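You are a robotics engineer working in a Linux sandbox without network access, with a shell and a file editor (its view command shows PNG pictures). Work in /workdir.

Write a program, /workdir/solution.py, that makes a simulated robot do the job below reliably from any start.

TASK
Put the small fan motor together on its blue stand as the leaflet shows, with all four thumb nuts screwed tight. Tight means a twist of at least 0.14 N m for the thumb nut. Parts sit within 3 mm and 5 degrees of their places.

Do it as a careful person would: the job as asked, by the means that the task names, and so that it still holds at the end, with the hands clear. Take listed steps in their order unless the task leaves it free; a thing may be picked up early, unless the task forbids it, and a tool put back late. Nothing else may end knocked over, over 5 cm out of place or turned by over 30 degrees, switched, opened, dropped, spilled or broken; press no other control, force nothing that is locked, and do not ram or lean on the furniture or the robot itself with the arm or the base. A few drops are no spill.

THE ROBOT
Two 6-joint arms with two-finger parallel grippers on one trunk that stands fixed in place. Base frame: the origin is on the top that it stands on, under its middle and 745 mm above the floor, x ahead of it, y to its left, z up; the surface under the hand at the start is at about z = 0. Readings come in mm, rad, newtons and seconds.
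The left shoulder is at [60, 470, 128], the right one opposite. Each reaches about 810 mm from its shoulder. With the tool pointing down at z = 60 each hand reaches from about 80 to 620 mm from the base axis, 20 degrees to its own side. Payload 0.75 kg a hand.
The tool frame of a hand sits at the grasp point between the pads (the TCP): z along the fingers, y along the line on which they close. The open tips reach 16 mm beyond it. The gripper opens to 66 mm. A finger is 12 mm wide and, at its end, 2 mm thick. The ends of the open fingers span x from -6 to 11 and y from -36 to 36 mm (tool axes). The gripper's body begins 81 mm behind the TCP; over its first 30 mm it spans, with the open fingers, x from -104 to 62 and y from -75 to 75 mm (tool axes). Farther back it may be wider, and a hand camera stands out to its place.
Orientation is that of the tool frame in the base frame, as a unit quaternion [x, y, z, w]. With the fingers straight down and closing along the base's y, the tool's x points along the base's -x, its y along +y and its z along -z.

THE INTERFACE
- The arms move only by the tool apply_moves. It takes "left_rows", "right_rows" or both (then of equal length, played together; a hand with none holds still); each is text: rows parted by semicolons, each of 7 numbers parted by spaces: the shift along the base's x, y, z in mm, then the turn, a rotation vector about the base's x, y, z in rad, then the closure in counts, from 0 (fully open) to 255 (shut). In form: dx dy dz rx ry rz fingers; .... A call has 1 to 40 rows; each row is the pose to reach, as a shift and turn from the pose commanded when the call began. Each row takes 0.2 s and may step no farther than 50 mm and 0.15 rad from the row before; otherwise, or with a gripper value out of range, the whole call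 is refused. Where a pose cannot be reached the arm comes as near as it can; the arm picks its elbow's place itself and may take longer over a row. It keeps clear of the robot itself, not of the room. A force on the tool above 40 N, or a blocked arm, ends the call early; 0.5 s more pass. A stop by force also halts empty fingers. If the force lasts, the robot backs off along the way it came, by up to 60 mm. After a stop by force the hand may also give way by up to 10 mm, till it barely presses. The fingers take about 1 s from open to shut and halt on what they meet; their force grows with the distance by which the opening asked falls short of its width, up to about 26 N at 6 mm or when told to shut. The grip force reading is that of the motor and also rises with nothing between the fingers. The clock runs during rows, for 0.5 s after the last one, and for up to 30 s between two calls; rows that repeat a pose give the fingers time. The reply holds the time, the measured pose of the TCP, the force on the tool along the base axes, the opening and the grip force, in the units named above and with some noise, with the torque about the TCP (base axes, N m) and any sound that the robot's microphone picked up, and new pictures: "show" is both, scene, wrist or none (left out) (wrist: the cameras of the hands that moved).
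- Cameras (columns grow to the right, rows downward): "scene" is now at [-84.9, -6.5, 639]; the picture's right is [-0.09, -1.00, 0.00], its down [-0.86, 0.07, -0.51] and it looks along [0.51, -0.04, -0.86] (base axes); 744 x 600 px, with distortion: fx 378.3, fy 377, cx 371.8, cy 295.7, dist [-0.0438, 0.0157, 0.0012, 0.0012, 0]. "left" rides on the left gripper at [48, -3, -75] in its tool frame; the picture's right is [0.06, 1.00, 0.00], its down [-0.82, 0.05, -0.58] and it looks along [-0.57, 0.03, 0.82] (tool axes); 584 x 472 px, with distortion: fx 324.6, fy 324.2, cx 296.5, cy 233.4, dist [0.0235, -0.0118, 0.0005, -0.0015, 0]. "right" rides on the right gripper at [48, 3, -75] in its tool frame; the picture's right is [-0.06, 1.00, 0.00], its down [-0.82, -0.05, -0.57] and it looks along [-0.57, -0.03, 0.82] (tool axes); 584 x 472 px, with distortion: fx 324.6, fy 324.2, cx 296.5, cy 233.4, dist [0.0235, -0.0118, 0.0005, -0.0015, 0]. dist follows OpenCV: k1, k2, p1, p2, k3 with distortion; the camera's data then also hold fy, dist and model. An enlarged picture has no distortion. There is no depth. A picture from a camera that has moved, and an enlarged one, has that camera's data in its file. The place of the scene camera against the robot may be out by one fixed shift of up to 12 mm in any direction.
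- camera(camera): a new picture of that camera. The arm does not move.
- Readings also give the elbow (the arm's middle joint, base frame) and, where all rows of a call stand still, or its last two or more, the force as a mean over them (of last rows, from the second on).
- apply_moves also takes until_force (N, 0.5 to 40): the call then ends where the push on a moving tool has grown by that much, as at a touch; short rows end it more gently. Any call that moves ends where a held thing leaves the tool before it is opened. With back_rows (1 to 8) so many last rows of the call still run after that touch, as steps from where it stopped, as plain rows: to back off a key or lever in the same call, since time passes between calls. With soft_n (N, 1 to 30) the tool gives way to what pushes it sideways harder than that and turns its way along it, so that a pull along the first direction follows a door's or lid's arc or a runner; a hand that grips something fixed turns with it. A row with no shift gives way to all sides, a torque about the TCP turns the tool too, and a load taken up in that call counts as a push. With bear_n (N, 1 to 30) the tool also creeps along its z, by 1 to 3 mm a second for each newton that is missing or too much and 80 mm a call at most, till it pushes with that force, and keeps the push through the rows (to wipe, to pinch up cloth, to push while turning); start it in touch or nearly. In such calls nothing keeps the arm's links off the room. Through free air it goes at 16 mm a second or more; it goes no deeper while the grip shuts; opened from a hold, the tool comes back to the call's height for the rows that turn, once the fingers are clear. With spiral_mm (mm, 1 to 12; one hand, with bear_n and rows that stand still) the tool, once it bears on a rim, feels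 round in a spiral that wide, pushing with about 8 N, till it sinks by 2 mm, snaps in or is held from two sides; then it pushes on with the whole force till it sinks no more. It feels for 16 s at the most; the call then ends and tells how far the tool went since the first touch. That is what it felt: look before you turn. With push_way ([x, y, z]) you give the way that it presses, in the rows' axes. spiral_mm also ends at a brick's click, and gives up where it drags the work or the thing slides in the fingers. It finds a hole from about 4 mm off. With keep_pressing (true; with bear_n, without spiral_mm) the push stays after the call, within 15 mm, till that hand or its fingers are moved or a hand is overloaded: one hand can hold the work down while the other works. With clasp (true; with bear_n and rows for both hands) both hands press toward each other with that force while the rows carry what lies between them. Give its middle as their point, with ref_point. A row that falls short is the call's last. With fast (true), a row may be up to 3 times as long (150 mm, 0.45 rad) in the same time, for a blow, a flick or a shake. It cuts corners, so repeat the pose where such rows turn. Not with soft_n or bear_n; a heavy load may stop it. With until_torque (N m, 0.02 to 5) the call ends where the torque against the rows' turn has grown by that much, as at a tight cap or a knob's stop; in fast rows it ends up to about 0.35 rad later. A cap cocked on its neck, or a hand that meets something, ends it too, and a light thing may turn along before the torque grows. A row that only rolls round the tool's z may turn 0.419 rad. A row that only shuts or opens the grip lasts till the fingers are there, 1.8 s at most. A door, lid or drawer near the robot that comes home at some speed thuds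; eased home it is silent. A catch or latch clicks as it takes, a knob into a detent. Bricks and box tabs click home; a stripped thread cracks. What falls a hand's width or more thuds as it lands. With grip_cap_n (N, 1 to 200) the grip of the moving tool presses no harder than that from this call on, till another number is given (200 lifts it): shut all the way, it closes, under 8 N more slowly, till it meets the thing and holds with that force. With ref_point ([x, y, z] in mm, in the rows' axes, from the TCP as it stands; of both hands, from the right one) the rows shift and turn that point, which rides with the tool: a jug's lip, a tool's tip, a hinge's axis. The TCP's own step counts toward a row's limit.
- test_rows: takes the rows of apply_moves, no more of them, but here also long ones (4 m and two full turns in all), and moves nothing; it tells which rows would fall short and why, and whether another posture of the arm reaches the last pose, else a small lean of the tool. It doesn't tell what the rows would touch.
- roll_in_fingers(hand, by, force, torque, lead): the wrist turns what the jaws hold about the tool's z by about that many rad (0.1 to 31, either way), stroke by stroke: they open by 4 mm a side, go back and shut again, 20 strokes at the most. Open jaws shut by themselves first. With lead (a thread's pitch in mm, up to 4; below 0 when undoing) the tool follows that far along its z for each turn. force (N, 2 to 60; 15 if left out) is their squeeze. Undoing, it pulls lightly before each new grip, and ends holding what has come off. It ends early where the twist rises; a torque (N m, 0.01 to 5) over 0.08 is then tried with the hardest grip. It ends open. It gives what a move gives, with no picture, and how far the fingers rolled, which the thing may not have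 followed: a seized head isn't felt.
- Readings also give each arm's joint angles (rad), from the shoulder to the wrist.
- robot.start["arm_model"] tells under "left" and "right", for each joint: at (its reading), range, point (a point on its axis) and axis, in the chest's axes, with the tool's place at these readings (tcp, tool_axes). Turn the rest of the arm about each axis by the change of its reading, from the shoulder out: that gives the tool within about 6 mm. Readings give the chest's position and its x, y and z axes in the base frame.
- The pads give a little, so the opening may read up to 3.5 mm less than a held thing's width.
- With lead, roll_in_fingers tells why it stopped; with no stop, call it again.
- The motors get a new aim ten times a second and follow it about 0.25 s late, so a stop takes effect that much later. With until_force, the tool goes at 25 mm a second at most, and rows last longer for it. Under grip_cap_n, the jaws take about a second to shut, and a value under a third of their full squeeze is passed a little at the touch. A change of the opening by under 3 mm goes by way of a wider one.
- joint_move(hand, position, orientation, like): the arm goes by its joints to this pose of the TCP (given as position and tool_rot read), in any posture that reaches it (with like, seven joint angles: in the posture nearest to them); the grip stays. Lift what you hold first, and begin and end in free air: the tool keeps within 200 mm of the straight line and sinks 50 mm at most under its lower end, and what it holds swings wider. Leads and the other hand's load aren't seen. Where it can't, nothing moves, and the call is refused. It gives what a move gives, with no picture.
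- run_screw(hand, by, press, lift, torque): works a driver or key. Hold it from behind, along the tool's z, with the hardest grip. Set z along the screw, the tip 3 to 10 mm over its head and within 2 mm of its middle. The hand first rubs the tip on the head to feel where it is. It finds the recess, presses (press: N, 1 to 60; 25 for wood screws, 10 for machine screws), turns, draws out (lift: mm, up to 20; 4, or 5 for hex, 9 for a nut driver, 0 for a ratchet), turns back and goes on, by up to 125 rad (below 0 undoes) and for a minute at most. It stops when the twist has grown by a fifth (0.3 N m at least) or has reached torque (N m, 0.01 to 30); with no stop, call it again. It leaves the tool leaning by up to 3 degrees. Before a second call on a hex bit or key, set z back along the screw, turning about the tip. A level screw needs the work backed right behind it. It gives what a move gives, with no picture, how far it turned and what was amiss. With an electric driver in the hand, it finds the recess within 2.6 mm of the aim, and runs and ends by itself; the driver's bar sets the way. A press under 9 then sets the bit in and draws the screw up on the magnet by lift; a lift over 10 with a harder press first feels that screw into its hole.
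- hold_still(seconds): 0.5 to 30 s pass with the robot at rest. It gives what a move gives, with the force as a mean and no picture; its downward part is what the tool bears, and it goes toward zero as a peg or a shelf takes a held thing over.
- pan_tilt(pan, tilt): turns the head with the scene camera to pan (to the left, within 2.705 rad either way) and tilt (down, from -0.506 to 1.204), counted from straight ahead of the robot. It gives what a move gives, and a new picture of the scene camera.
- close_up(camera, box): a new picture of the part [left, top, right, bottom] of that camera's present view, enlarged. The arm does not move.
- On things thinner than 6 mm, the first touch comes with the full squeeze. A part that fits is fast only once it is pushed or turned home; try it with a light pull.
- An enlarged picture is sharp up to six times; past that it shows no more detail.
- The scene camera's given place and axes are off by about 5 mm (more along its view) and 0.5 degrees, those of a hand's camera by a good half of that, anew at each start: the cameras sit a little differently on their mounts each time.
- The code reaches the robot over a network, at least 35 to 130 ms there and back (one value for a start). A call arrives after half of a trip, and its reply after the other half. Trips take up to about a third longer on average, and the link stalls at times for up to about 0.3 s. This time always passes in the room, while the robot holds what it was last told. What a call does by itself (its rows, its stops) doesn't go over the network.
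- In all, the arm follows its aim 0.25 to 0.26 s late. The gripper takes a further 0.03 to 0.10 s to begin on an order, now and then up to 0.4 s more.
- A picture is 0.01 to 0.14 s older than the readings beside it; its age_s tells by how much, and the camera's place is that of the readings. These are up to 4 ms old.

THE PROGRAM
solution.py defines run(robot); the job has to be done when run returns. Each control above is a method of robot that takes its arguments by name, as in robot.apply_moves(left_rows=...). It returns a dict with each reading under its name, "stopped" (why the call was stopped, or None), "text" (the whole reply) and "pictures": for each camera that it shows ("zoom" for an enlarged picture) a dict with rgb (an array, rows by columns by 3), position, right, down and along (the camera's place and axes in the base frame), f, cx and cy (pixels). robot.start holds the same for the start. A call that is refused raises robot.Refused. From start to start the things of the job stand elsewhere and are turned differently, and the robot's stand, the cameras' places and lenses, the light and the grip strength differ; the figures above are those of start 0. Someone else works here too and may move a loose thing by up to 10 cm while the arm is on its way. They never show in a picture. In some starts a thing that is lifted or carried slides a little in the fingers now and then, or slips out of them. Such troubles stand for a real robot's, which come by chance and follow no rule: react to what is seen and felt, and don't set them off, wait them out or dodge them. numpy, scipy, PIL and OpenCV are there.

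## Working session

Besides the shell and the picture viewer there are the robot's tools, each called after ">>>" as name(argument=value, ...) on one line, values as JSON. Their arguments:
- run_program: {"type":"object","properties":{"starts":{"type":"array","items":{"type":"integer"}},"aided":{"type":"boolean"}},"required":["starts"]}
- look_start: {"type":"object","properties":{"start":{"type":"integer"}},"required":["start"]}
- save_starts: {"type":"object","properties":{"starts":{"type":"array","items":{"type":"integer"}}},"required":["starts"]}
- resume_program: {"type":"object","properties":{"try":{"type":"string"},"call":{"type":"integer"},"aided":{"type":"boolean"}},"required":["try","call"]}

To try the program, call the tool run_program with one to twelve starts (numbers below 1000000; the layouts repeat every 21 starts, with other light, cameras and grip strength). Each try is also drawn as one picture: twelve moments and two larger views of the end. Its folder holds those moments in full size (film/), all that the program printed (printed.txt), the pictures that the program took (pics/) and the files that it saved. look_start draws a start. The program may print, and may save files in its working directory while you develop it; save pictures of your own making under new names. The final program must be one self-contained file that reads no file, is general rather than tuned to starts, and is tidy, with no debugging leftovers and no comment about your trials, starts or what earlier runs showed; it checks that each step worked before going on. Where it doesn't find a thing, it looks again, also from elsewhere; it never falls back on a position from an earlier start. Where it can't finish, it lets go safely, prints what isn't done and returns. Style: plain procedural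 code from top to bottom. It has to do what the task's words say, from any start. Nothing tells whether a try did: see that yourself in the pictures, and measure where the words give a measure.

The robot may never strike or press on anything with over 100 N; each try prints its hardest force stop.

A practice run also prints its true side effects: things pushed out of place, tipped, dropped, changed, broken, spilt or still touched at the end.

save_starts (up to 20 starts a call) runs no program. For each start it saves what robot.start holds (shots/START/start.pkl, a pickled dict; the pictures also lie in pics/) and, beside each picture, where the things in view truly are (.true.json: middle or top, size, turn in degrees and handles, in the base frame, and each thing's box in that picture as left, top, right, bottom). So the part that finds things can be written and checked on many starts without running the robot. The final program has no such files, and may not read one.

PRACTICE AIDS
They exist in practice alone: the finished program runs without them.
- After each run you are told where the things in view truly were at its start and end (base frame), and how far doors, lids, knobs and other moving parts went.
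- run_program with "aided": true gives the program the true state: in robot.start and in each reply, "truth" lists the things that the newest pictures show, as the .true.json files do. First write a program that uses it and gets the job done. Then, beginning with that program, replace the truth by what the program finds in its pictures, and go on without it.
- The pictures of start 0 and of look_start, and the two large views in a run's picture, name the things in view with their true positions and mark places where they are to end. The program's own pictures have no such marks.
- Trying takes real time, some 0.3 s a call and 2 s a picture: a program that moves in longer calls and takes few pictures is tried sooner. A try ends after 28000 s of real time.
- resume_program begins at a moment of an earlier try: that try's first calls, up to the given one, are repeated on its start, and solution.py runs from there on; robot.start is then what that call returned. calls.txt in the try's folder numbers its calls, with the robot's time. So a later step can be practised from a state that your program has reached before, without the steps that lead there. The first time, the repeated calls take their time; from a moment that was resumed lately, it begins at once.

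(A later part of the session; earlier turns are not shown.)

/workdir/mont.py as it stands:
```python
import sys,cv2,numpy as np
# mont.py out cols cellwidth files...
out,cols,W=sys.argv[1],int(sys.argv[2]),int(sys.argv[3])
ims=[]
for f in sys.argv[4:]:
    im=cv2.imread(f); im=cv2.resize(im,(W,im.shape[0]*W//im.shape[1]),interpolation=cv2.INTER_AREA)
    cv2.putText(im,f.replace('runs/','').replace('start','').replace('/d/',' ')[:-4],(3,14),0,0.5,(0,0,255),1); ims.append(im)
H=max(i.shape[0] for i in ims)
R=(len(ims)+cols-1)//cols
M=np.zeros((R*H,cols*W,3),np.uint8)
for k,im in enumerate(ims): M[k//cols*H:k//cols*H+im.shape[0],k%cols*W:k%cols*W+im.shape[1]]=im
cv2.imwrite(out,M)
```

```bash
cd /workdir && cat src/a_base.py src/c_parts.py src/d_fit.py
```

```text
"""Puts the small fan motor together on its stand. Lengths are in mm and angles in rad."""
import contextlib
import itertools

import cv2
import numpy as np
from scipy.optimize import least_squares
from scipy.spatial import cKDTree
from scipy.spatial.transform import Rotation

DEG = np.pi / 180
EX, EY, EZ = np.eye(3)


# ---------------------------------------------------------------- poses (4 x 4 matrices)

def norm(v):
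    return float(np.linalg.norm(v))


def unit(v):
    return v / (np.linalg.norm(v, axis=-1, keepdims=True) + 1e-12)


def wrap(angle, period=2 * np.pi):
    return (angle + period / 2) % period - period / 2


def rot(vector):
    return cv2.Rodrigues(np.array(vector, float))[0]


def rotvec(R):
    return Rotation.from_matrix(R[:3, :3]).as_rotvec()


def frame(p=(0, 0, 0), R=np.eye(3)):
    T = np.eye(4)
    T[:3, :3], T[:3, 3] = R, p
    return T


def inv(T):
    return frame(-T[:3, :3].T @ T[:3, 3], T[:3, :3].T)


def carry(T, points):
    return np.asarray(points, float) @ T[:3, :3].T + T[:3, 3]


def shifted(T, step):
    return frame(step) @ T


def turned(T, vector, about):
    R = rot(vector)
    return frame(about - R @ about, R) @ T


def swing(a, b):
    """The shortest rotation vector that takes direction a to direction b."""
    axis = np.cross(a, b)
    return unit(axis) * np.arctan2(norm(axis), a @ b)


def lean(T):
    return float(np.arccos(np.clip(T[2, 2], -1, 1)))


def heading(T):
    R = rot(swing(T[:3, 2], EZ)) @ T[:3, :3]
    return float(np.arctan2(R[1, 0], R[0, 0]))


def between(A, B, share):
    return frame(A[:3, 3] + share * (B[:3, 3] - A[:3, 3]), rot(share * rotvec(B @ inv(A))) @ A[:3, :3])


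# ---------------------------------------------------------------- the motor's parts and the fingers
# Each part has its origin in the middle of its foot, with z up.

BOARD_TOP = 9.0
STUDS = [(24.0, 24.0), (-24.0, 24.0), (-24.0, -24.0), (24.0, -24.0)]
STUD_TOP, SHAFT_TOP = 118.0, 152.0


def vents(at, length, z, up=1):
    return join(*[hole(3.05, z, x=s * at, ry=length, up=up) for s in (1, -1)],
                *[hole(length, z, y=s * at, ry=3.05, up=up) for s in (1, -1)])


def stud_holes(z, up=1):
    return join(*[hole(2.74, z, x, y, up=up, step=0.8) for x, y in STUDS])


def solid_only(shape):
    return {**shape, "creases": [], "uprights": []}


STAND = join(block(54.7, 69.7, 1, 0, 15.8, bevel=1, step=3, rims=(0.2, 0.7)),
             block(31.7, 47.8, 1, 15.8, 30.2, bevel=1, step=3, rims=(0.2, 0.7)),
             block(29, 29, 5.2, 30.2, 38, bevel=0.1, rims=(0.3, 1)), vents(21, 8.05, 38), hole(7.36, 38),
             *[rod(5, 38, 58, x, y, rims=(0, 1), step=1.5) for x, y in STUDS],
             *[rod(2.27, 58, STUD_TOP, x, y, bevel=1.2, rims=(0, 1), step=1.3) for x, y in STUDS],
             *[block(7, 10, 0.5, 38, 40.6, 0, y) for y in (36, -36)])
SHAPES = {
    "bush": tube(7.03, 14, 4.2, 0.65, 1.0),
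    "ring": tube(13, 9, 7.68, 1.0, 1.0),
    "spacer": tube(7, 9, 4.28, 0.6, 1.0),
    "stator": join(block(29, 29, 5.3, 7, 27, bevel=0.1, step=1.5), stud_holes(27), hole(15.4, 27, weight=0.4),
                   hole(21, 0.3, weight=0), {**rod(24.8, 27, 34.8, bevel=3, rims=(0, 0.4), sides=False), "solids": []},
                   *[solid_only(rod(4.6, 0.5, 33.5, *(21 * way[:2]))) for way in AROUND]),
    "rotor": join(rod(4, 0, 14, bevel=1, step=1, rims=(1, 0)), rod(6.4, 14, 24.3, step=1, rims=(1, 0)),
                  rod(15, 24.3, 43.9, bevel=1, step=1), rod(4, 43.9, 118.2, bevel=1, step=1, rims=(0, 1))),
    "bell": join(block(29, 29, 5.2, 10, 18, bevel=0.1, step=1.5), stud_holes(18), vents(21, 8.05, 18),
                 hole(7.36, 18), stud_holes(0, -1), vents(21, 8.05, 10, -1), hole(4.8, 10, up=-1),
                 *[rod(5, 0, 10, x, y, rims=(1, 0), step=1.2) for x, y in STUDS]),
    "cover": join(rod(43.75, 0.5, 13.9, bevel=0.6), rod(11.4, 13.9, 25.5, bevel=0.6, step=1, rims=(0, 1)),
                  hole(4.83, 25.5), stud_holes(13.9), vents(31, 8.7, 13.9)),
    "nut": join(rod(5.15, 0.3, 12.8, bevel=1.2, step=0.7, rims=(1, 0)), rod(9.9, 12.8, 22, bevel=0.6, step=0.8),
                hole(3.33, 22, step=0.5)),
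    "holder": tube(16, 16.2, 4.3, 1.0, 1.0),
}
BOARD = block(135, 310, 1, -BOARD_TOP, 0, bevel=0.5, step=5, rims=(0.5, 1))

# For each part: its radius and height, into how many like turns it repeats (0: it is round), and its
# grip: the height of the finger tips, the opening before and after, and the favoured tilt in degrees.
PARTS = {kind: dict(zip(("radius", "height", "fold", "tips", "open", "shut", "tilt"), row)) for kind, row in {
    "bush": (7, 14, 0, 5.8, 32, 13.2, 20),
    "ring": (13, 9, 0, 1.5, 44, 24.6, 20),
    "spacer": (7, 9, 0, 1.5, 32, 12.9, 20),
    "stator": (39, 34.5, 4, 11.0, 66, 57.8, 10),
    "rotor": (15, 118.2, 0, 80.0, 40, 7.5, 20),
    "bell": (39, 18, 4, 8.0, 66, 57.7, 10),
    "cover": (44, 25.5, 4, 15.5, 46, 23.2, 20),
    "nut": (10, 22, 0, 11.5, 38, 18.8, 0)}.items()}

# The leaflet's steps: the part, where it goes on the stand, the heights of its foot at which it has
# to enter a hole or pass over a rod, and the height at which it is home.
STEPS = [dict(zip(("kind", "at", "mouths", "seat"), row)) for row in (
    ("bush", (0, 0), (38,), 34),
    ("ring", (0, 0), (48,), 38),
    ("stator", (0, 0), (111,), 51),
    ("rotor", (0, 0), (51,), 34.5),
    ("spacer", (0, 0), (152,), 78.5),
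    ("bell", (0, 0), (142, 118), 78),
    ("bush", (0, 0), (152, 96), 92),
    ("ring", (0, 0), (152, 106), 96),
    ("cover", (0, 0), (140, 110), 96),
    *[("nut", stud, (118,), 110) for stud in STUDS])]
TIP = np.array([3.45, 0.0, 16.4])


def fingers(width):
    """The two fingers in the tool's axes, at an opening; their solids are a little too large."""
    edges, solids = [], []
    for side in (1, -1):
        mirror = np.array([1, side, 1])
        back, front = np.array([-1.5, width / 2 - 0.1, 16.3]), np.array([8.4, width / 2, 16.4])
        for start, run, count in ((back, front - back, 14), (back, 36 * np.array([-0.367, 0.102, -1]), 36),
                                  (front + 1.37 * EY, 30 * np.array([0.193, 0.454, -1]), 36)):
            P = (start + run * (np.arange(count)[:, None] + 0.5) / count) * mirror
            edges.append(creases(P, unit(run * mirror), -EZ, -EZ, 0.0, 1.0))
        faces = (((-1, 0, 0.367), back), ((1, 0, 0.193), front), ((0, -1, -0.102), front),
                 ((0, 1, 0.454), front + 1.37 * EY), ((0, 0, 1), front), ((0, 0, -1), -81 * EZ), ((0, 1, 0), front + 27 * EY))
        knuckle = (((1, 0, 0), 29 * EX), ((-1, 0, 0), 0 * EX), ((0, -1, 0), front + 5 * EY),
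                   ((0, 1, 0), front + 27 * EY), ((0.66, 0, 0.75), (19, 0, -33)), ((0, 0, -1), -58 * EZ))
        solids += [np.array([[*(np.array(n) * mirror), np.dot(n, p) + 0.5] for n, p in planes])
                   for planes in (faces, knuckle)]
    return {"creases": edges, "uprights": [], "solids": solids}


# ---------------------------------------------------------------- fitting shapes to pictures

def smoothed(rgb):
    return cv2.GaussianBlur(rgb.astype(np.float32), (0, 0), 0.8)


def make_view(picture, pose=None):
    """A picture with its camera; pose replaces the camera's given place where it is known better."""
    given = frame(picture["position"], np.column_stack([picture[k] for k in ("right", "down", "along")]))
    given[:3, :3] = Rotation.from_matrix(given[:3, :3]).as_matrix()
    rgb = np.ascontiguousarray(picture["rgb"])
    f, cx, cy = picture["f"], picture["cx"], picture["cy"]
    if picture.get("dist") is not None:
        lens = np.array([[f, 0, cx], [0, picture["fy"], cy], [0, 0, 1]])
        rgb = cv2.undistort(rgb, lens, np.array(picture["dist"]), None, np.array([[f, 0, cx], [0, f, cy], [0, 0, 1]]))
    return {"rgb": rgb, "image": smoothed(rgb), "f": f, "c": np.array([cx, cy]),
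            "given": given, "pose": given if pose is None else pose, "screens": [], "height doubt": 3.0}


def project(view, points):
    local = carry(inv(view["pose"]), points)
    return view["c"] + view["f"] * local[..., :2] / np.maximum(local[..., 2:], 1.0)


def ray(view, pixel):
    d = (np.asarray(pixel, float) - view["c"]) / view["f"]
    return unit(np.concatenate([d, np.ones(d.shape[:-1] + (1,))], -1) @ view["pose"][:3, :3].T)


def at_height(view, pixel, z):
    d = ray(view, pixel)
    return view["pose"][:3, 3] + d * ((z - view["pose"][2, 3]) / np.minimum(d[..., 2:], -1e-3))


def in_picture(view, uv, margin=3):
    height, width = view["rgb"].shape[:2]
    return (uv >= margin).all(-1) & (uv[..., 0] < width - margin) & (uv[..., 1] < height - margin)


def seen_edges(shape, T, view):
    """Those edge points of a shape at pose T that the view can show, in the shape's axes."""
    eye = view["pose"][:3, 3]
    own_eye = carry(inv(T), eye)
    P, tangent, weight = outline(shape, own_eye)
    keep = np.flatnonzero((weight > 0) & in_picture(view, project(view, carry(T, P))))
    keep = keep[~hidden(P[keep], own_eye, shape["solids"])]
    keep = keep[~hidden(carry(T, P[keep]), eye, view["screens"])]
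    return P[keep], tangent[keep], weight[keep]


def shown(shape, T, view, freer):
    """The share that a view shows of those edges that one with fewer screens would show."""
    return len(seen_edges(shape, T, view)[0]) / (len(seen_edges(shape, T, freer)[0]) + 1)


def discounted(shape, view, T, merit):
    """A pose and its merit, which counts for less where most of the shape is out of sight."""
    facing = np.count_nonzero(outline(shape, carry(inv(T), view["pose"][:3, 3]))[2])
    return T, merit * min(1.0, 2.7 * len(seen_edges(shape, T, view)[0]) / (facing + 1))


def drawn(view, T, P, tangent):
    """Pixels of edge points and the directions across the edges."""
    uv = project(view, carry(T, P))
    along = unit(project(view, carry(T, P + 0.1 * tangent)) - uv)
    return uv, along[:, ::-1] * [1, -1]


def sample(image, uv):
    return cv2.remap(image, uv.astype(np.float32), None, cv2.INTER_LINEAR, borderMode=cv2.BORDER_REPLICATE)


def nearest_edges(view, uv, across, reach):
    """For each pixel, the signed distance to the most likely edge across it, and that edge's clarity."""
    steps = np.arange(-int(reach) - 3, int(reach) + 4)
    line = uv[:, None] + steps[None, :, None] * across[:, None]
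    along = across[:, None, ::-1] * [1, -1]
    left, middle, right = (sample(view["image"], line + k * along) for k in (-1.5, 0, 1.5))
    profile = (left + middle + right) / 3
    slope = np.linalg.norm(profile[:, 2:] - profile[:, :-2], axis=2) / 2
    askew = np.linalg.norm(right - left, axis=2)[:, 2:-2] / 3
    before, peak, after = slope[:, :-2], slope[:, 1:-1], slope[:, 2:]
    clarity = np.clip(peak - 1.5 * askew - 0.4, 0, None) * 100 / (profile[:, 2:-2].mean(2) + 25)
    clarity = clarity / (clarity + 5) * ((peak >= before) & (peak > after))
    best = np.argmax(clarity * np.exp(-(steps[2:-2] / reach) ** 2), 1)
    before, peak, after, clarity = (v[np.arange(len(uv)), best] for v in (before, peak, after, clarity))
    fine = 0.5 * (after - before) / np.maximum(2 * peak - before - after, 1e-6)
    return steps[2:-2][best] + fine.clip(-0.5, 0.5), clarity


def edge_rates(view, points, across, about):
    """Pixels that edge points move across their edges for a shift and for a turn about a point."""
    local = carry(inv(view["pose"]), points)
    slant = -(across * local[:, :2]).sum(1) / local[:, 2]
    rate = (np.column_stack([across, slant]) * (view["f"] / local[:, 2:])) @ view["pose"][:3, :3].T
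    return np.hstack([rate, np.cross(points - about, rate)])


def belief(T, shift, turn, about=None, axes=np.eye(3)):
    """What is expected of a pose: T, give or take so much shift and turn along and about the axes."""
    scale = np.concatenate([np.broadcast_to(shift, 3), np.broadcast_to(turn, 3)])
    return {"pose": T, "point": carry(inv(T), T[:3, 3] if about is None else about),
            "root": np.kron(np.eye(2), axes.T) / scale[:, None]}


def fit(shape, T, views, expected, reaches=(8, 5, 3, 2, 1.5)):
    """Moves a shape until its edges lie on those of the pictures. Gives its pose and how well they agree."""
    agreement = 0.0
    for reach in reaches:
        found = []
        for view in views:
            P, tangent, weight = seen_edges(shape, T, view)
            if len(P) > 5:
                uv, across = drawn(view, T, P, tangent)
                scale = view["f"] / norm(carry(T, P.mean(0)) - view["pose"][:3, 3])
                blur = max(1.0, 0.17 * scale)
                gap, clarity = nearest_edges(view, uv, across, reach * blur)
                found.append((view, P, across, uv + gap[:, None] * across, weight, clarity, blur))
        if not found:
            return T, 0.0
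        for _ in range(4):
            about = carry(T, expected["point"])
            off = np.r_[about - carry(expected["pose"], expected["point"]), rotvec(T @ inv(expected["pose"]))]
            H = expected["root"].T @ expected["root"]
            g = -H @ off
            hits = total = 0.0
            for view, P, across, target, weight, clarity, blur in found:
                points = carry(T, P)
                miss = ((target - project(view, points)) * across).sum(1) / blur
                J = edge_rates(view, points, across, about) / blur
                w = weight * clarity / (1 + (miss / (0.5 * reach)) ** 2) ** 2 / (0.6 * reach) ** 2
                H, g = H + J.T @ (J * w[:, None]), g + J.T @ (w * miss)
                hits += across.T * (weight * np.minimum(1, 4 * clarity) * np.exp(-(miss / 1.3) ** 2)) @ across
                total += across.T * weight @ across
            step = np.linalg.solve(H, g)
            T = shifted(turned(T, step[3:], about), step[:3])
            agreement = np.sqrt(abs(np.linalg.det(hits)) / np.linalg.det(total + 4 * np.eye(2)))
    return T, float(agreement)


def slope_maps(view, shrink):
    """The clarity of edges in eight directions, in a picture made smaller by the factor."""
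    if ("slopes", shrink) not in view:
        image = cv2.resize(view["image"], None, fx=1 / shrink, fy=1 / shrink, interpolation=cv2.INTER_AREA)
        gx, gy = (cv2.Sobel(image, -1, *order) / 8 for order in ((1, 0), (0, 1)))
        xx, xy, yy = (gx * gx).sum(2), (gx * gy).sum(2), (gy * gy).sum(2)
        angles = np.arange(8) * np.pi / 8
        slopes = np.array([np.sqrt(np.abs(xx * c * c + 2 * xy * c * s + yy * s * s))
                           for c, s in zip(np.cos(angles), np.sin(angles))], np.float32)
        clear = (slopes - 1.5 * np.roll(slopes, 4, 0) - 0.5).clip(0) * 100 / (image.mean(2) + 25)
        view["slopes", shrink] = np.array([cv2.GaussianBlur(c / (c + 6), (0, 0), 1.0) for c in clear])
    return view["slopes", shrink]


def slide(shape, T, view, reach, shrink=2):
    """Searches across the line of sight, up to reach mm, for the place where the shape's edges show best."""
    P, tangent, weight = seen_edges(shape, T, view)
    if len(P) < 10:
        return T, 0.0
    thin = slice(None, None, len(P) // 500 + 1)
    uv, across = drawn(view, T, P[thin], tangent[thin])
    eye = view["pose"][:3, 3]
    n = int(reach * view["f"] / norm(carry(T, P.mean(0)) - eye) / shrink) + 1
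    maps = np.pad(slope_maps(view, shrink), ((0, 0), (n, n + 2), (n, n + 2)))
    way = np.round(np.arctan2(across[:, 1], across[:, 0]) * 8 / np.pi).astype(int) % 8
    score = np.zeros((2 * n + 1, 2 * n + 1), np.float32)
    for (u, v), k, w in zip(((uv + 0.5) / shrink).astype(int), way, weight[thin]):
        score += w * maps[k, v:v + 2 * n + 1, u:u + 2 * n + 1]
    dv, du = np.unravel_index(np.argmax(score), score.shape)
    middle = uv.mean(0)
    turn = swing(ray(view, middle), ray(view, middle + shrink * np.array([du - n, dv - n])))
    return turned(T, turn, eye), float(score.max() / weight[thin].sum())
```

```bash
cd /workdir && cat src/l_pick.py src/m_put.py src/n_nut.py
```

```text
# ---------------------------------------------------------------- taking a part and setting it down

def inspect(cell, hand, thing):
    """Makes sure from close by that a thing is still there, and measures how it lies."""
    kind, point = thing["kind"], centre(thing)
    watch(cell, hand, point)
    view = behind_motor(cell, look(cell, hand, point, extent(kind) + 22))
    T, agreement = track(SHAPES[kind], thing["pose"], view, belief(thing["pose"], 3, 0.1, point), 8)
    T, agreement = tidied(kind, T), agreement + 0.1 * (norm(carry(T, middle_of(kind)) - point) < 5)
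    afresh = recognise(cell, kind, view, point, 18)
    if thing.get("on motor"):
        afresh = max(afresh, recognise_perched(cell, kind, view), key=lambda found: found[1])
    if afresh[1] > max(LIKELY, agreement - 0.15):
        T, agreement = afresh
    draw(cell, view, SHAPES[kind], T, "inspect")  # DEV
    log(cell, "inspect", kind, "%.2f" % agreement, point, carry(T, middle_of(kind)) - point, "lean %.0f" % (lean(T) / DEG))  # DEV
    if agreement < LIKELY:
        cell["loose"] = [other for other in cell["loose"] if other is not thing]
        cell["mistakes"].append(thing)
        raise RuntimeError("the %s is not where it was seen" % kind)
    thing["pose"] = thing["seen"] = T
    if not thing.get("on motor"):
        off = centre(thing) - point
        T = shifted(T, -off * (norm(off[:2]) < 4))
        depth = sunk(cell, carry(T, DOTS[kind]))
        thing["pose"] = shifted(T, depth * (abs(depth) < 9) * EZ)


def see_lying(cell, hand, kind, T, doubt):
    """The pose of a part that lies within so many mm of where it was last seen."""
    middle = carry(T, middle_of(kind))
    view = behind_motor(cell, look(cell, hand, middle, extent(kind) + 4 + doubt))
    seen, agreement = track(SHAPES[kind], T, view, belief(T, doubt / 3, 0.002 if extent(kind) < 20 else 0.02, middle), doubt)
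    draw(cell, view, SHAPES[kind], seen, "lying")  # DEV
    log(cell, "lying", kind, "%.2f" % agreement, carry(seen, middle_of(kind)) - middle, rotvec(seen @ inv(T)) / DEG)  # DEV
    if agreement < 0.33:
        raise RuntimeError("the %s has moved" % kind)
    return seen


def reach_round(cell, plan):
    """Brings the open fingers down on both sides of a part, in stages where the arc is slanted. Gives the part's pose."""
    hand, kind, T = plan["hand"], plan["thing"]["kind"], plan["thing"]["seen"]
    part = PARTS[kind]
    pads = frame((part["tips"] + 4) * EZ)
    held, above = inv(plan["grasp"]) @ pads, min(20, part["height"] - part["tips"] + 4)
    aligned, room = kind in ("stator", "bell") or lean(T) > 14 * DEG, plan["width"] - part["shut"]
    travel(cell, hand, shifted(T @ plan["grasp"], 35 * EZ), plan["width"])
    T = see_lying(cell, hand, kind, T, 10)
    for tries in range(4):
        poise(cell, hand, held, T @ pads, above, tries == 0)
        T = see_lying(cell, hand, kind, T, 4)
        goal, across = T @ pads, (T @ plan["grasp"])[:3, 1]
        rates = on_arc(cell, hand, read_angles(cell, hand), held, goal[2, 3])[2][:3, 1]
        stray = rates[:2] @ across[:2] / rates[2] * across * [1, 1, 0]
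        stages = 1 + int(above * norm(stray) / (0.62 * room))
        for z in np.linspace(above, 0, stages + 1)[1:]:
            steady(cell, hand, held, shifted(goal, -(z + above / stages / 3 * (room < 12)) * stray), 0.7, aligned)
            short = stroke(cell, hand, held, goal[2, 3] + z)
        if short > 1.3:
            stroke(cell, hand, held, goal[2, 3] - 2)
        T = see_lying(cell, hand, kind, T, 4)
        off = (inv(tool_pose(cell, hand)) @ T @ pads - held)[:3, 3]
        depth = (T @ pads)[2, 3] - height_of(cell, hand, held)
        log(cell, "at grasp", off, "depth %.1f" % depth)  # DEV
        if np.hypot(off[0], off[2]) < (1.6 + 0.4 * tries) * (1 + (extent(kind) > 20)):
            return T
    raise RuntimeError("the fingers don't get round the %s" % kind)


def squared(kind, grip):
    """A grip as the closing pads leave it: in their middle, and with the part's sides along them."""
    middle = carry(grip, (PARTS[kind]["tips"] + 4) * EZ)
    side = unit(EY - grip[1, 2] * grip[:3, 2])
    if kind in ("stator", "bell"):
        side = max((sign * grip[:3, k] for sign in (1, -1) for k in (0, 1)), key=lambda way: way[1])
    return shifted(turned(grip, swing(side, EY), middle), -middle[1] * EY)


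def pick(cell, plan):
    hand, kind = plan["hand"], plan["thing"]["kind"]
    arm = cell[hand]
    cell["failed grips"].append(plan["thing"]["pose"] @ plan["grasp"])
    T = reach_round(cell, plan)
    arm["grip"], arm["drift"] = squared(kind, inv(tool_pose(cell, hand)) @ T), frame()
    set_fingers(cell, hand, 0)
    log(cell, "shut", opening(cell, hand), cell["reading"][hand + "_finger_force"])  # DEV
    if opening(cell, hand) < 4 or (abs(opening(cell, hand) - PARTS[kind]["shut"]) > 2 and plan["way"] != "rough"):
        raise RuntimeError("the fingers closed to %.1f mm on the %s" % (opening(cell, hand), kind))
    arm["holds"], cell["loose"] = kind, [thing for thing in cell["loose"] if thing is not plan["thing"]]
    rise(cell, hand)
    see_held(cell, hand, anyhow=True)
    cell["failed grips"].pop()


def rise(cell, hand):
    """Goes slowly straight up, at the motor till the fingers and what they hold are above it."""
    T = tool_pose(cell, hand)
    lowest = min(carry(T, TIP)[2], height_of(cell, hand, cell[hand]["grip"]) if cell[hand]["holds"] else np.inf)
    over_motor = norm((carry(T, TIP) - cell["stand"][:3, 3])[:2]) < 55
    glide(cell, hand, shifted(T, max(30, over_motor * (motor_dots(cell)[:, 2].max() + 12 - lowest)) * EZ), 7)


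def let_go(cell, hand):
    """Stops pressing, opens the fingers a little and rises."""
    ease(cell, hand)
    cell[hand]["holds"] = None
    if cell[hand]["width"] < opening(cell, hand) - 2:
        set_fingers(cell, hand, opening(cell, hand) + 7, 3)
    rise(cell, hand)


def set_down(cell, hand, T):
    """Stands the held part on a free spot, feeling for the floor."""
    arm = cell[hand]
    travel(cell, hand, shifted(T, 30 * EZ) @ inv(arm["grip"]))
    see_held(cell, hand, anyhow=True)
    poise(cell, hand, arm["grip"], T, 8, True)
    for depth in (4, 8, 12):
        if stroke(cell, hand, arm["grip"], T[2, 3] - depth) > 2.5:
            break
    log(cell, "set down", depth, height_of(cell, hand, arm["grip"]) - T[2, 3])  # DEV
    let_go(cell, hand)


# ---------------------------------------------------------------- putting a part on the motor

# Offsets of the aim for one try after another, along and across the camera's line of sight.
NUDGES = [(-0.3, 0), (-1, 0), (-1.8, 0), (0.6, 0), (-1, 0), (0, 0), (-0.5, 1.2), (-0.5, -1.2), (1.5, 0), (-2.5, 0),
          (-1.6, -1.4), (-1.6, 1.4)]


def goal_of(cell, hand, step, turn, z):
    """The pose that the held part is to have at a height; the shaft's lean counts for what goes over it."""
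    share = np.clip((z - 40) / (SHAFT_TOP - 45), 0, 1) * (step["mouths"][0] > STUD_TOP)
    return cell[hand]["drift"] @ shifted(home(cell, step, z, turn), cell["stand"][:3, :2] @ cell["shaft"] * share)


def enter(cell, hand, step, turn, mouth):
    """Gets the held part through a mouth, and after the last one home. If it lands on the rim, it is lifted and aimed anew."""
    arm, fold = cell[hand], PARTS[step["kind"]]["fold"]
    first, least = mouth == step["mouths"][0], 1.0 if step["kind"] == "nut" else 2.3
    for tries, nudge in enumerate(NUDGES):
        poise(cell, hand, arm["grip"], goal_of(cell, hand, step, turn, mouth), 7, first and tries % 4 == 0)
        view = see_motor(cell, hand)
        if mouth > STUD_TOP:
            see_shaft(cell, view, arm["drift"])
        see_held(cell, hand)
        if sits_too_deep(cell, step, inv(arm["grip"])):
            raise RuntimeError("the %s has slid up the fingers" % step["kind"])
        across = view["tool"][:3, 1]
        goal = shifted(goal_of(cell, hand, step, turn, mouth), nudge[0] * np.cross(across, EZ) + nudge[1] * across)
        steady(cell, hand, arm["grip"], goal, 0.45 if first else 0.7, fold)
        depth = 6 - stroke(cell, hand, arm["grip"], goal[2, 3] - 6)
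        if -2 < depth < least:
            stroke(cell, hand, arm["grip"], goal[2, 3] - 9)
            see_held(cell, hand)
            depth = goal[2, 3] - height_of(cell, hand, arm["grip"])
        log(cell, "ENTER", step["kind"], mouth, "try", tries, "depth %.1f" % depth, where(cell, hand))  # DEV
        if depth > least and (depth < 4.5 if step["kind"] == "nut" else mouth != step["mouths"][-1] or lower(cell, hand, step, turn)):
            return
    raise RuntimeError("the %s doesn't go on" % step["kind"])


def lower(cell, hand, step, turn):
    """Slides the held part down to its seat in short moves, and wiggles it where it sticks. Tells if it got down."""
    arm, z = cell[hand], release_height(step)
    bottom, stuck = goal_of(cell, hand, step, turn, z)[2, 3], 0
    left = height_of(cell, hand, arm["grip"]) - bottom
    while left > (1.3 if stuck < 2 else 2.3) and stuck < (7 if left < 6 else 3):
        if left > 8:
            glide(cell, hand, goal_of(cell, hand, step, turn, z + max(4, left - 11)) @ inv(arm["grip"]), 4)
        else:
            stroke(cell, hand, arm["grip"], bottom - (1 if z > step["seat"] else 4) - min(stuck, 3))
        before, left = left, height_of(cell, hand, arm["grip"]) - bottom
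        if left > 1.3 and before - left < 1.5:
            stuck += 1
            play(cell, hand, shaken(arm["aim"], np.array([0, 0, 0, 0.025 * (-1) ** stuck, 0.025, 0.03]), 6))
            left = height_of(cell, hand, arm["grip"]) - bottom
    see_held(cell, hand)
    left = height_of(cell, hand, arm["grip"]) - bottom
    log(cell, "LOWERED", step["kind"], "left %.1f" % left, "stuck", stuck, where(cell, hand))  # DEV
    return left < 6


def put_on(cell, hand, step, turn):
    top = motor_dots(cell)[:, 2].max() - BOARD_TOP
    travel(cell, hand, home(cell, step, top + 22, turn) @ inv(cell[hand]["grip"]))
    see_held(cell, hand)
    see_motor(cell, hand)
    cell["begun"] = step
    for mouth in step["mouths"]:
        enter(cell, hand, step, turn, mouth)
    if step["kind"] == "nut":
        cell[hand]["holds"] = None
        roll_to(cell, hand, FULL_ROLL)
        screw(cell, hand, step, release_height(step) - 1)
    let_go(cell, hand)


# ---------------------------------------------------------------- screwing a thumb nut down

TIPS = frame((0.7, 0, TIP[2]), pointing(0, 0))
ROLL_STIFFNESS = 9.0
TIGHT, WELL_TIGHT = 0.16, 0.2


def roll_to(cell, hand, angle):
    """Turns the last joint alone; a growing angle screws a nut on."""
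    play(cell, hand, [np.r_[cell[hand]["aim"][:5], SIDE[hand] * angle]])


def twist(cell, hand):
    """The last joint's torque in N m, friction included: as it is read, and from how far the joint trails its aim."""
    trail = SIDE[hand] * (cell[hand]["aim"] - read_angles(cell, hand))[5]
    return (ROLL_STIFFNESS * trail + cell["reading"][hand + "_torque"][2]) / 2


def see_nut(cell, hand, step, z):
    """Looks at a nut that is about so high on its stud. Gives its pose and its height."""
    arm = cell[hand]
    view = see_motor(cell, hand)
    T = arm["drift"] @ home(cell, step, z)
    seen, agreement = max((fit(SHAPES["nut"], shifted(T, rise * EZ), [behind_motor(cell, view, arm["drift"])],
                               belief(T, (0.1, 0.1, 3), 0.001), COARSE[2:]) for rise in (0, -2, 2)), key=lambda found: found[1])
    draw(cell, view, SHAPES["nut"], seen, "nut")  # DEV
    log(cell, "nut %.2f" % agreement, (seen - T)[:2, 3], "z %.1f" % (z + (seen - T)[2, 3]), "in hand", carry(inv(view["tool"]) @ seen, 17 * EZ))  # DEV
    if agreement < 0.22:
        raise RuntimeError("the nut is not on its stud")
    return seen, z + (seen - T)[2, 3]


def reach_back(cell, hand, step, z, leeway):
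    """Lets go of a nut, swings back above it, where the fingers clear the shaft, and sinks round it again."""
    ease(cell, hand)
    set_fingers(cell, hand, 25, 3)
    for tries in range(5):
        above = (cell[hand]["drift"] @ home(cell, step, z + 24))[2, 3]
        if stroke(cell, hand, TIPS, above) < -4:
            stroke(cell, hand, TIPS, above + 5)
        roll_to(cell, hand, -FULL_ROLL)
        nut, z = see_nut(cell, hand, step, z)
        goal = frame(carry(nut, (13.2 + leeway) * EZ), rot(heading(tool_pose(cell, hand) @ TIPS) * EZ))
        steady(cell, hand, TIPS, goal, leeway / 2, False)
        short = stroke(cell, hand, TIPS, goal[2, 3])
        cell[hand]["bias"][1] += np.clip(short, -6, 2) / 1100
        if short > leeway:
            short = stroke(cell, hand, TIPS, goal[2, 3] - 1)
        log(cell, "round nut short %.1f" % short, (tool_pose(cell, hand) @ TIPS - goal)[:2, 3])  # DEV
        if abs(short) < leeway + 0.2 * tries:
            return z
    raise RuntimeError("the fingers don't get round a nut")


def run_down(cell, hand, checks, idle):
    """One stroke of the wrist, in so many parts. Tells whether the twist rose, as it does on the seat."""
    set_fingers(cell, hand, 13)
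    for angle in np.linspace(-FULL_ROLL, FULL_ROLL, checks + 1)[1:]:
        roll_to(cell, hand, angle)
        log(cell, "  run %.1f twist %.3f" % (angle, twist(cell, hand)), cell["reading"][hand + "_torque"][2], opening(cell, hand))  # DEV
        if twist(cell, hand) > np.median(idle) + 0.055:
            return True
        idle.append(twist(cell, hand))
    return False


def tighten(cell, hand, idle):
    """Turns a seated nut in small steps with the hardest grip. Gives the twist that it bore beyond the idle one."""
    set_fingers(cell, hand, 0)
    twists = [0.0, 0.0]
    for angle in -FULL_ROLL + np.r_[0.04:0.9:0.04]:
        roll_to(cell, hand, angle)
        twists.append(twist(cell, hand) - np.median(idle))
        log(cell, "  tighten %.2f twist %.3f" % (angle, twists[-1]), cell["reading"][hand + "_torque"][2], opening(cell, hand))  # DEV
        if np.mean(twists[-2:]) > WELL_TIGHT:
            return np.mean(twists[-2:])
        if opening(cell, hand) < 18.05:
            break
    return np.convolve(twists, np.ones(4) / 4).max()


def screw(cell, hand, step, z):
    """Runs a nut down stroke by stroke from a height, and tightens it."""
    idle, seated = [0.045, 0.045], z < step["seat"] + 0.6
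    for _ in range(14):
        z = reach_back(cell, hand, step, np.clip(z, step["seat"], release_height(step)), 1.6 if seated else 2.2)
        if seated:
            borne = tighten(cell, hand, idle)
            if borne > TIGHT and z < step["seat"] + 1.8:
                log(cell, "TIGHT", step["at"], "%.3f idle %.3f" % (borne, np.median(idle)), "grip", cell["reading"][hand + "_finger_force"])  # DEV
                cell["tight"].append(step)
                return
            seated = borne > 0.06
        else:
            seated = run_down(cell, hand, 2 if z > step["seat"] + 2 and len(idle) < 9 else 8, idle)
    raise RuntimeError("a nut doesn't get tight")


def resume_nut(cell, step, z):
    """Goes back to a nut that is on its stud but not yet tight."""
    grasp, points = plain_grasp("nut", 0), obstacles(cell)
    cost, hand, turn = min((place_cost(cell, hand, step, grasp, turn, points), hand, turn) for hand in SIDE for turn in TURNS)
    if cost == np.inf:
        raise RuntimeError("no hand reaches a nut")
    cell[hand]["drift"] = frame()
    travel(cell, hand, home(cell, step, SHAFT_TOP + 10, turn) @ grasp, 25)
    see_motor(cell, hand)
    poise(cell, hand, TIPS, cell[hand]["drift"] @ home(cell, step, z + 14, turn), 14, True)
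    screw(cell, hand, step, z)
    let_go(cell, hand)
```

```bash
cd /workdir && ls runs | tail -40 | tr '\n' ' '; echo; grep -h "CHECK rotor" runs/031*/printed.txt runs/033*/printed.txt runs/035*/printed.txt | cut -c1-120 | head -70
```

```text
030_start2 030_start5 030_start6 031_start113 031_start114 031_start115 031_start116 031_start117 031_start118 031_start119 031_start120 031_start121 031_start122 031_start123 031_start124 032_start122 033_start125 033_start126 033_start127 033_start128 033_start129 033_start130 033_start131 033_start132 033_start133 033_start135 033_start142 033_start144 034_start126 034_start142 035_start0 035_start10 035_start11 035_start13 035_start14 035_start2 035_start3 035_start4 035_start5 035_start6 
  EMPTY 304.5 CHECK rotor 0.30 [ 0.  -0.   0.3] lean 0.2 lacking 1
 377.5 CHECK rotor 0.75 [0.  0.  1.1] lean 0.6 lacking 1
  EMPTY 267.3 CHECK rotor 0.28 [0.  0.  0.3] lean 0.5 lacking 1
 359.5 CHECK rotor 0.29 [0.  0.  0.5] lean 0.3 lacking 1
  EMPTY 359.6 CHECK rotor 0.29 [0.  0.  0.5] lean 0.3 lacking 1
  EMPTY 413.7 CHECK rotor 0.28 [ 0.  -0.   0.5] lean 0.3 lacking 1
  EMPTY 467.2 CHECK rotor 0.30 [0.  0.  0.5] lean 0.3 lacking 1
 562.0 CHECK rotor 0.28 [ 0.  -0.   0.5] lean 0.1 lacking 1
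  EMPTY 562.1 CHECK rotor 0.28 [ 0.  -0.   0.5] lean 0.1 lacking 1
  EMPTY 619.3 CHECK rotor 0.28 [ 0.  -0.   0.4] lean 0.2 lacking 1
 698.2 CHECK rotor 0.72 [-0.   0.1 -0.1] lean 0.0 lacking 1
  EMPTY 272.6 CHECK rotor 0.20 [0.  0.  0.2] lean 0.3 lacking 1
 352.0 CHECK rotor 0.72 [0. 0. 1.] lean 0.6 lacking 1
  EMPTY 265.5 CHECK rotor 0.22 [ 0.  -0.   0.9] lean 0.2 lacking 1
 338.5 CHECK rotor 0.70 [ 0.   0.  -0.1] lean 0.1 lacking 1
  EMPTY 335.3 CHECK rotor 0.24 [0.  0.  0.5] lean 0.3 lacking 1
 408.8 CHECK rotor 0.77 [0.  0.2 1.5] lean 0.8 lacking 1
  EMPTY 277.4 CHECK rotor 0.23 [0.  0.  0.4] lean 0.2 lacking 1
 337.1 CHECK rotor 0.72 [-0.   0.1 -0.2] lean 0.1 lacking 1
  EMPTY 260.0 CHECK rotor 0.25 [0.  0.  0.5] lean 0.4 lacking 1
 327.8 CHECK rotor 0.68 [-0.   0.1 -0.1] lean 0.1 lacking 1
  EMPTY 283.0 CHECK rotor 0.27 [0.  0.  0.5] lean 0.2 lacking 1
 382.1 CHECK rotor 0.28 [0.  0.  0.4] lean 0.2 lacking 1
  EMPTY 382.2 CHECK rotor 0.28 [0.  0.  0.4] lean 0.2 lacking 1
 458.4 CHECK rotor 0.69 [-0.  0.  2.] lean 0.8 lacking 1
 515.5 CHECK rotor 0.70 [-0.  -0.  -0.2] lean 0.1 lacking 1
  EMPTY 286.4 CHECK rotor 0.29 [0.  0.  0.9] lean 0.3 lacking 1
 358.9 CHECK rotor 0.78 [-0.   0.   2.1] lean 0.9 lacking 1
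 416.1 CHECK rotor 0.79 [-0. -0.  2.] lean 0.8 lacking 1
 479.5 CHECK rotor 0.79 [-0.   0.   2.2] lean 0.7 lacking 1
 540.1 CHECK rotor 0.77 [-0.   0.   2.1] lean 0.9 lacking 1
 604.6 CHECK rotor 0.78 [-0.   0.   2.1] lean 0.9 lacking 1
 662.2 CHECK rotor 0.67 [ 0.  -0.   2.2] lean 0.7 lacking 1
 736.6 CHECK rotor 0.75 [ 0.1 -0.   1.5] lean 0.7 lacking 1
  EMPTY 255.1 CHECK rotor 0.31 [0.  0.  0.4] lean 0.4 lacking 1
 321.9 CHECK rotor 0.72 [-0.   0.1 -0.1] lean 0.1 lacking 1
  EMPTY 374.7 CHECK rotor 0.20 [0.  0.  0.2] lean 0.1 lacking 1
 447.3 CHECK rotor 0.77 [0.  0.1 1.5] lean 0.8 lacking 1
  EMPTY 278.9 CHECK rotor 0.29 [0.  0.  0.4] lean 0.5 lacking 1
 354.8 CHECK rotor 0.72 [0. 0. 1.] lean 0.5 lacking 1
  EMPTY 265.1 CHECK rotor 0.30 [0.  0.  1.1] lean 0.3 lacking 1
 327.0 CHECK rotor 0.69 [0.  0.1 1.1] lean 0.4 lacking 1
  EMPTY 294.8 CHECK rotor 0.27 [ 0.  -0.1  1. ] lean 0.3 lacking 1
 352.3 CHECK rotor 0.70 [-0.  -0.   1.7] lean 0.9 lacking 1
  EMPTY 277.1 CHECK rotor 0.27 [0.  0.  0.9] lean 0.2 lacking 1
 337.5 CHECK rotor 0.69 [0.  0.  1.2] lean 0.6 lacking 1
  EMPTY 304.5 CHECK rotor 0.33 [0.  0.  0.6] lean 0.2 lacking 1
 367.1 CHECK rotor 0.74 [-0.   0.1  1.7] lean 0.9 lacking 1
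  EMPTY 305.5 CHECK rotor 0.22 [0.  0.  0.3] lean 0.1 lacking 1
 363.1 CHECK rotor 0.70 [ 0.  -0.  -0.1] lean 0.0 lacking 1
  EMPTY 271.6 CHECK rotor 0.27 [0.  0.  0.4] lean 0.5 lacking 1
 328.2 CHECK rotor 0.74 [0.  0.1 1.2] lean 0.6 lacking 1
  EMPTY 271.5 CHECK rotor 0.30 [0.  0.  0.3] lean 0.2 lacking 1
 340.0 CHECK rotor 0.71 [-0.   0.   1.9] lean 0.7 lacking 1
  EMPTY 284.0 CHECK rotor 0.26 [ 0.  -0.   1.1] lean 0.3 lacking 1
 358.2 CHECK rotor 0.68 [0.  0.  0.7] lean 0.2 lacking 1
  EMPTY 497.5 CHECK rotor 0.23 [ 0.  -0.   0.6] lean 0.5 lacking 1
 574.0 CHECK rotor 0.72 [-0.   0.  -0.2] lean 0.1 lacking 1
  EMPTY 253.7 CHECK rotor 0.28 [0.  0.  0.4] lean 0.2 lacking 1
 319.4 CHECK rotor 0.73 [0.  0.1 0.9] lean 0.5 lacking 1
  EMPTY 286.3 CHECK rotor 0.27 [-0.   0.1  0.3] lean 0.4 lacking 1
 359.2 CHECK rotor 0.81 [-0.   0.1  1.9] lean 0.9 lacking 1
  EMPTY 247.0 CHECK rotor 0.23 [0.  0.  3.2] lean 0.2 lacking 1
 296.7 CHECK rotor 0.70 [-0.   0.  -0.2] lean 0.1 lacking 1
  EMPTY 233.2 CHECK rotor 0.22 [0.  0.  0.3] lean 0.4 lacking 1
 278.5 CHECK rotor 0.17 [-0.   0.   7.3] lean 0.2 lacking 1
  EMPTY 278.6 CHECK rotor 0.17 [-0.   0.   7.3] lean 0.2 lacking 1
  EMPTY 302.2 CHECK rotor 0.16 [-0.   0.   7.2] lean 0.2 lacking 1
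  EMPTY 324.4 CHECK rotor 0.15 [-0.   0.   7.3] lean 0.2 lacking 1
  EMPTY 347.5 CHECK rotor 0.16 [-0.   0.   7.3] lean 0.1 lacking 1
```

```bash
cd /workdir && grep -l "604.6 CHECK rotor" runs/03*/printed.txt; d=$(dirname $(grep -l "604.6 CHECK rotor" runs/03*/printed.txt)); ls $d/d | grep check | head -30; grep -h "LOWERED rotor" $d/printed.txt | cut -c1-150; cat dev/z.py; cat dev/chk.py
```

```text
runs/031_start121/printed.txt
0004.1_check.jpg
0004.1_check.pkl
0060.1_check.jpg
0060.1_check.pkl
0129.6_check.jpg
0129.6_check.pkl
0129.7_check.jpg
0129.7_check.pkl
0204.1_check.jpg
0204.1_check.pkl
0204.2_check.jpg
0204.2_check.pkl
0286.3_check.jpg
0286.3_check.pkl
0286.4_check.jpg
0286.4_check.pkl
0358.9_check.jpg
0358.9_check.pkl
0416.1_check.jpg
0416.1_check.pkl
0479.5_check.jpg
0479.5_check.pkl
0540.1_check.jpg
0540.1_check.pkl
0604.6_check.jpg
0604.6_check.pkl
0662.2_check.jpg
0662.2_check.pkl
0736.6_check.jpg
0736.6_check.pkl
 349.9 LOWERED rotor left 0.2 stuck 0 [ 1.1 -0.8 34.7] [-0.6  0.6] F [-1.7, 2.1, 6.3]
 407.3 LOWERED rotor left 0.1 stuck 0 [-1.   0.8 34.6] [ 0.2 -0.4] F [0.0, 2.0, 3.5]
 470.8 LOWERED rotor left 0.0 stuck 0 [ 0.8 -0.3 34.5] [-0.2  0.1] F [-2.2, 2.5, 8.1]
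 531.2 LOWERED rotor left 0.3 stuck 0 [ 0.7 -0.2 34.8] [-0.2 -0.2] F [0.1, 0.8, 6.4]
 596.0 LOWERED rotor left -2.0 stuck 0 [ 0.1  0.4 32.5] [ 0.4 -0.5] F [-2.0, 3.0, 5.0]
 653.3 LOWERED rotor left -1.4 stuck 0 [-0.6  0.8 33.1] [ 0.2 -0.4] F [-0.8, 3.3, 5.4]
 727.9 LOWERED rotor left 0.4 stuck 0 [ 0.2 -0.8 34.9] [-0.2  0.2] F [-0.5, 0.6, 9.2]
import os,pickle,time
np.set_printoptions(precision=1,suppress=True,linewidth=220)
KIND={'bronze bush':'bush','felt oil ring':'ring','copper wound stator':'stator','rotor':'rotor','shaft spacer':'spacer','end bell':'bell','round vented cover':'cover','thumb nut':'nut'}
def log(cell,*a): print('%6.1f'%cell['reading']['time'],*a,flush=True)
def truth_world(cell,T,first):
    S=[t for t in T if 'stand' in t['name']][0]['centre']
    if first:
        cell['stand']=frame([S[0],S[1],9]);cell['board']=frame([S[0]+10,S[1],9]);cell['leaflet']=cell['heaps']=np.zeros((0,3))
        for t in T:
            if 'leaflet' in t['name']:
                cell['leaflet']=carry(frame([*t['centre'][:2],0],rot((t['yaw']+90)*DEG*EZ)),[(-96+z*.52,y,z) for y in np.linspace(-210,210,29) for z in np.linspace(0,265,20)])
    cell['loose']=[{'kind':'holder','pose':frame(carry(cell['board'],[75,-140,0])),'misses':[]}]
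    for t in T:
        if t['name'] in KIND and (np.abs(np.subtract(t['centre'][:2],S[:2])).max()>32):
            k=KIND[t['name']];c=np.array(t['centre']);d=c-cell['board'][:3,3];out=np.sign(d[0])*EX if abs(abs(d[0])-135)<abs(abs(d[1])-310) else np.sign(d[1])*EY
            R=rot(np.cross(EZ,out)*t['tilt']*DEG)@rot((t['yaw']*DEG if PARTS[k]['fold'] else 0)*EZ)
            if t['tilt']>60: R=rot(t['yaw']*DEG*EZ)@rot(t['tilt']*DEG*EY)
            cell['loose'].append({'kind':k,'pose':frame(c-R[:,2]*PARTS[k]['height']/2,R),'misses':[]})
import traceback
STOP=99;NP=[0]
def draw(cell,view,shape,T,name):
    k=1.3;im=cv2.resize(view['rgb'][:,:,::-1],None,fx=k,fy=k,interpolation=cv2.INTER_CUBIC);P,t,w=seen_edges(shape,T,view)
    for (u,v) in project(view,carry(T,P)): cv2.circle(im,(int(round((u+.5)*k-.5)),int(round((v+.5)*k-.5))),1,(0,255,0),-1)
    os.makedirs('d',exist_ok=True);cv2.imwrite('d/%06.1f_%s.jpg'%(cell['reading']['time'],name),im)
    pickle.dump(({k:v for k,v in view.items() if k in('f','c','pose','screens','tool','height doubt')},cv2.imencode('.webp',view['rgb'],[cv2.IMWRITE_WEBP_QUALITY,95])[1],T),open('d/%06.1f_%s.pkl'%(cell['reading']['time'],name),'wb'))
def where(cell,hand):
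    arm=cell[hand];T=inv(arm['drift']@cell['stand'])@tool_pose(cell,hand)@arm['grip']
    return '%s %s F %s'%(T[:3,3],T[:2,2]/DEG,cell['reading'][hand+'_wrist_force'])
MAXT=4
def where_raised():
    global STOP
    NP[0]+=1
    if NP[0]>=MAXT: STOP=0
    return '>'.join(f.name for f in traceback.extract_tb(__import__('sys').exc_info()[2])[1:])
def log_survey(cell,ch):
    if 'reading' not in cell: cell['chart']=ch;return
    cv2.imwrite('d/%06.1f_survey.jpg'%cell['reading']['time'],(ch['rgb'][:,:,::-1]*(.6+.4*ch['free'][...,None])).astype(np.uint8))
    log(cell,'SURVEY fitted',len(cell['fitted']),'cpu %.0f'%time.process_time(),' '.join('%s%s(%.0f,%.0f%s)%.0f'%(t['kind'][:3],'?'*bool(t.get('unseen')),*centre(t)[:2],',L%.0f'%(lean(t['pose'])/DEG) if lean(t['pose'])>.1 else '',100*t.get('agreement',0)) for t in cell['loose']),'lacking',[k for k in PATCHES if lacking(cell,k)])
    pickle.dump({k:v for k,v in cell.items() if k not in('robot','head poses','reading','scene','left','right')},open('d/%06.1f_cell.pkl'%cell['reading']['time'],'wb'))
_ask=ask
def ask(cell,control,**a):
    r=_ask(cell,control,**a)
    for l in r['text'].split('\n'):
        if 'sound' in l.lower() or 'heard' in l.lower(): log(cell,'SOUND',l[:150])
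    return r
def check_empty(cell,view):
    if view and next_steps(cell) and not cell['begun']: print('  EMPTY',end='');check_begun({**cell,'begun':next_steps(cell)[0],'fitted':list(cell['fitted']),'loose':[],'reading':{'time':cell['reading']['time']+.1}},view)
import glob,sys,collections
D=collections.defaultdict(lambda:([],[]))
for run in sys.argv[1:]:
  for f in sorted(glob.glob('runs/%s_*/printed.txt'%run)):
    n=0
    for l in open(f):
        w=l.replace('EMPTY','EMPTY ').split()
        if len(w)>3 and w[1]=='SURVEY': n=int(w[3])
        if len(w)>4 and w[0]=='EMPTY': D[w[3]][0].append(float(w[4]))
        elif len(w)>4 and w[1]=='CHECK': D[w[2]][1].append(float(w[3]))
for k,(e,p) in D.items(): print(k,'empty',sorted(e)[-5:],'present',sorted(p)[:7])
```

```bash
cd /workdir && cat dev/lib.py; python3 mont.py view/a.jpg 2 700 runs/031_start121/d/0358.9_check.jpg runs/031_start121/d/0604.6_check.jpg
```

```text
import sys,pickle,json,glob,os,time
for f in sorted(glob.glob('/workdir/src/[a-y]_*.py')): exec(compile(open(f).read(),f,'exec'))
np.set_printoptions(precision=2,suppress=True,linewidth=200)
def loadpic(f):
    p=json.load(open(f[:-4]+'.json')); p={k:(np.array(v) if isinstance(v,list) else v) for k,v in p.items()}; p['rgb']=cv2.imread(f)[:,:,::-1]; return p
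def rpose(r,h): return frame(r[h+'_position'],Rotation.from_quat(r[h+'_tool_rot']).as_matrix())
def overlay(v,shape,T,k=2,im=None,col=(0,255,0)):
    if im is None: im=cv2.resize(v['rgb'][:,:,::-1],None,fx=k,fy=k,interpolation=cv2.INTER_CUBIC)
    P,t,w=seen_edges(shape,T,v)
    for (u,vv),ww in zip(project(v,carry(T,P)),w): cv2.circle(im,(int(round((u+.5)*k-.5)),int(round((vv+.5)*k-.5))),1 if k>1.5 else 0,col if ww>.6 else (255,255,0),-1)
    return im
def loadview(f):
    v,b,T=pickle.load(open(f,'rb'));v['rgb']=cv2.imdecode(b,1);v['image']=smoothed(v['rgb']);return v,T
def log(*a):pass
def draw(*a):pass
```

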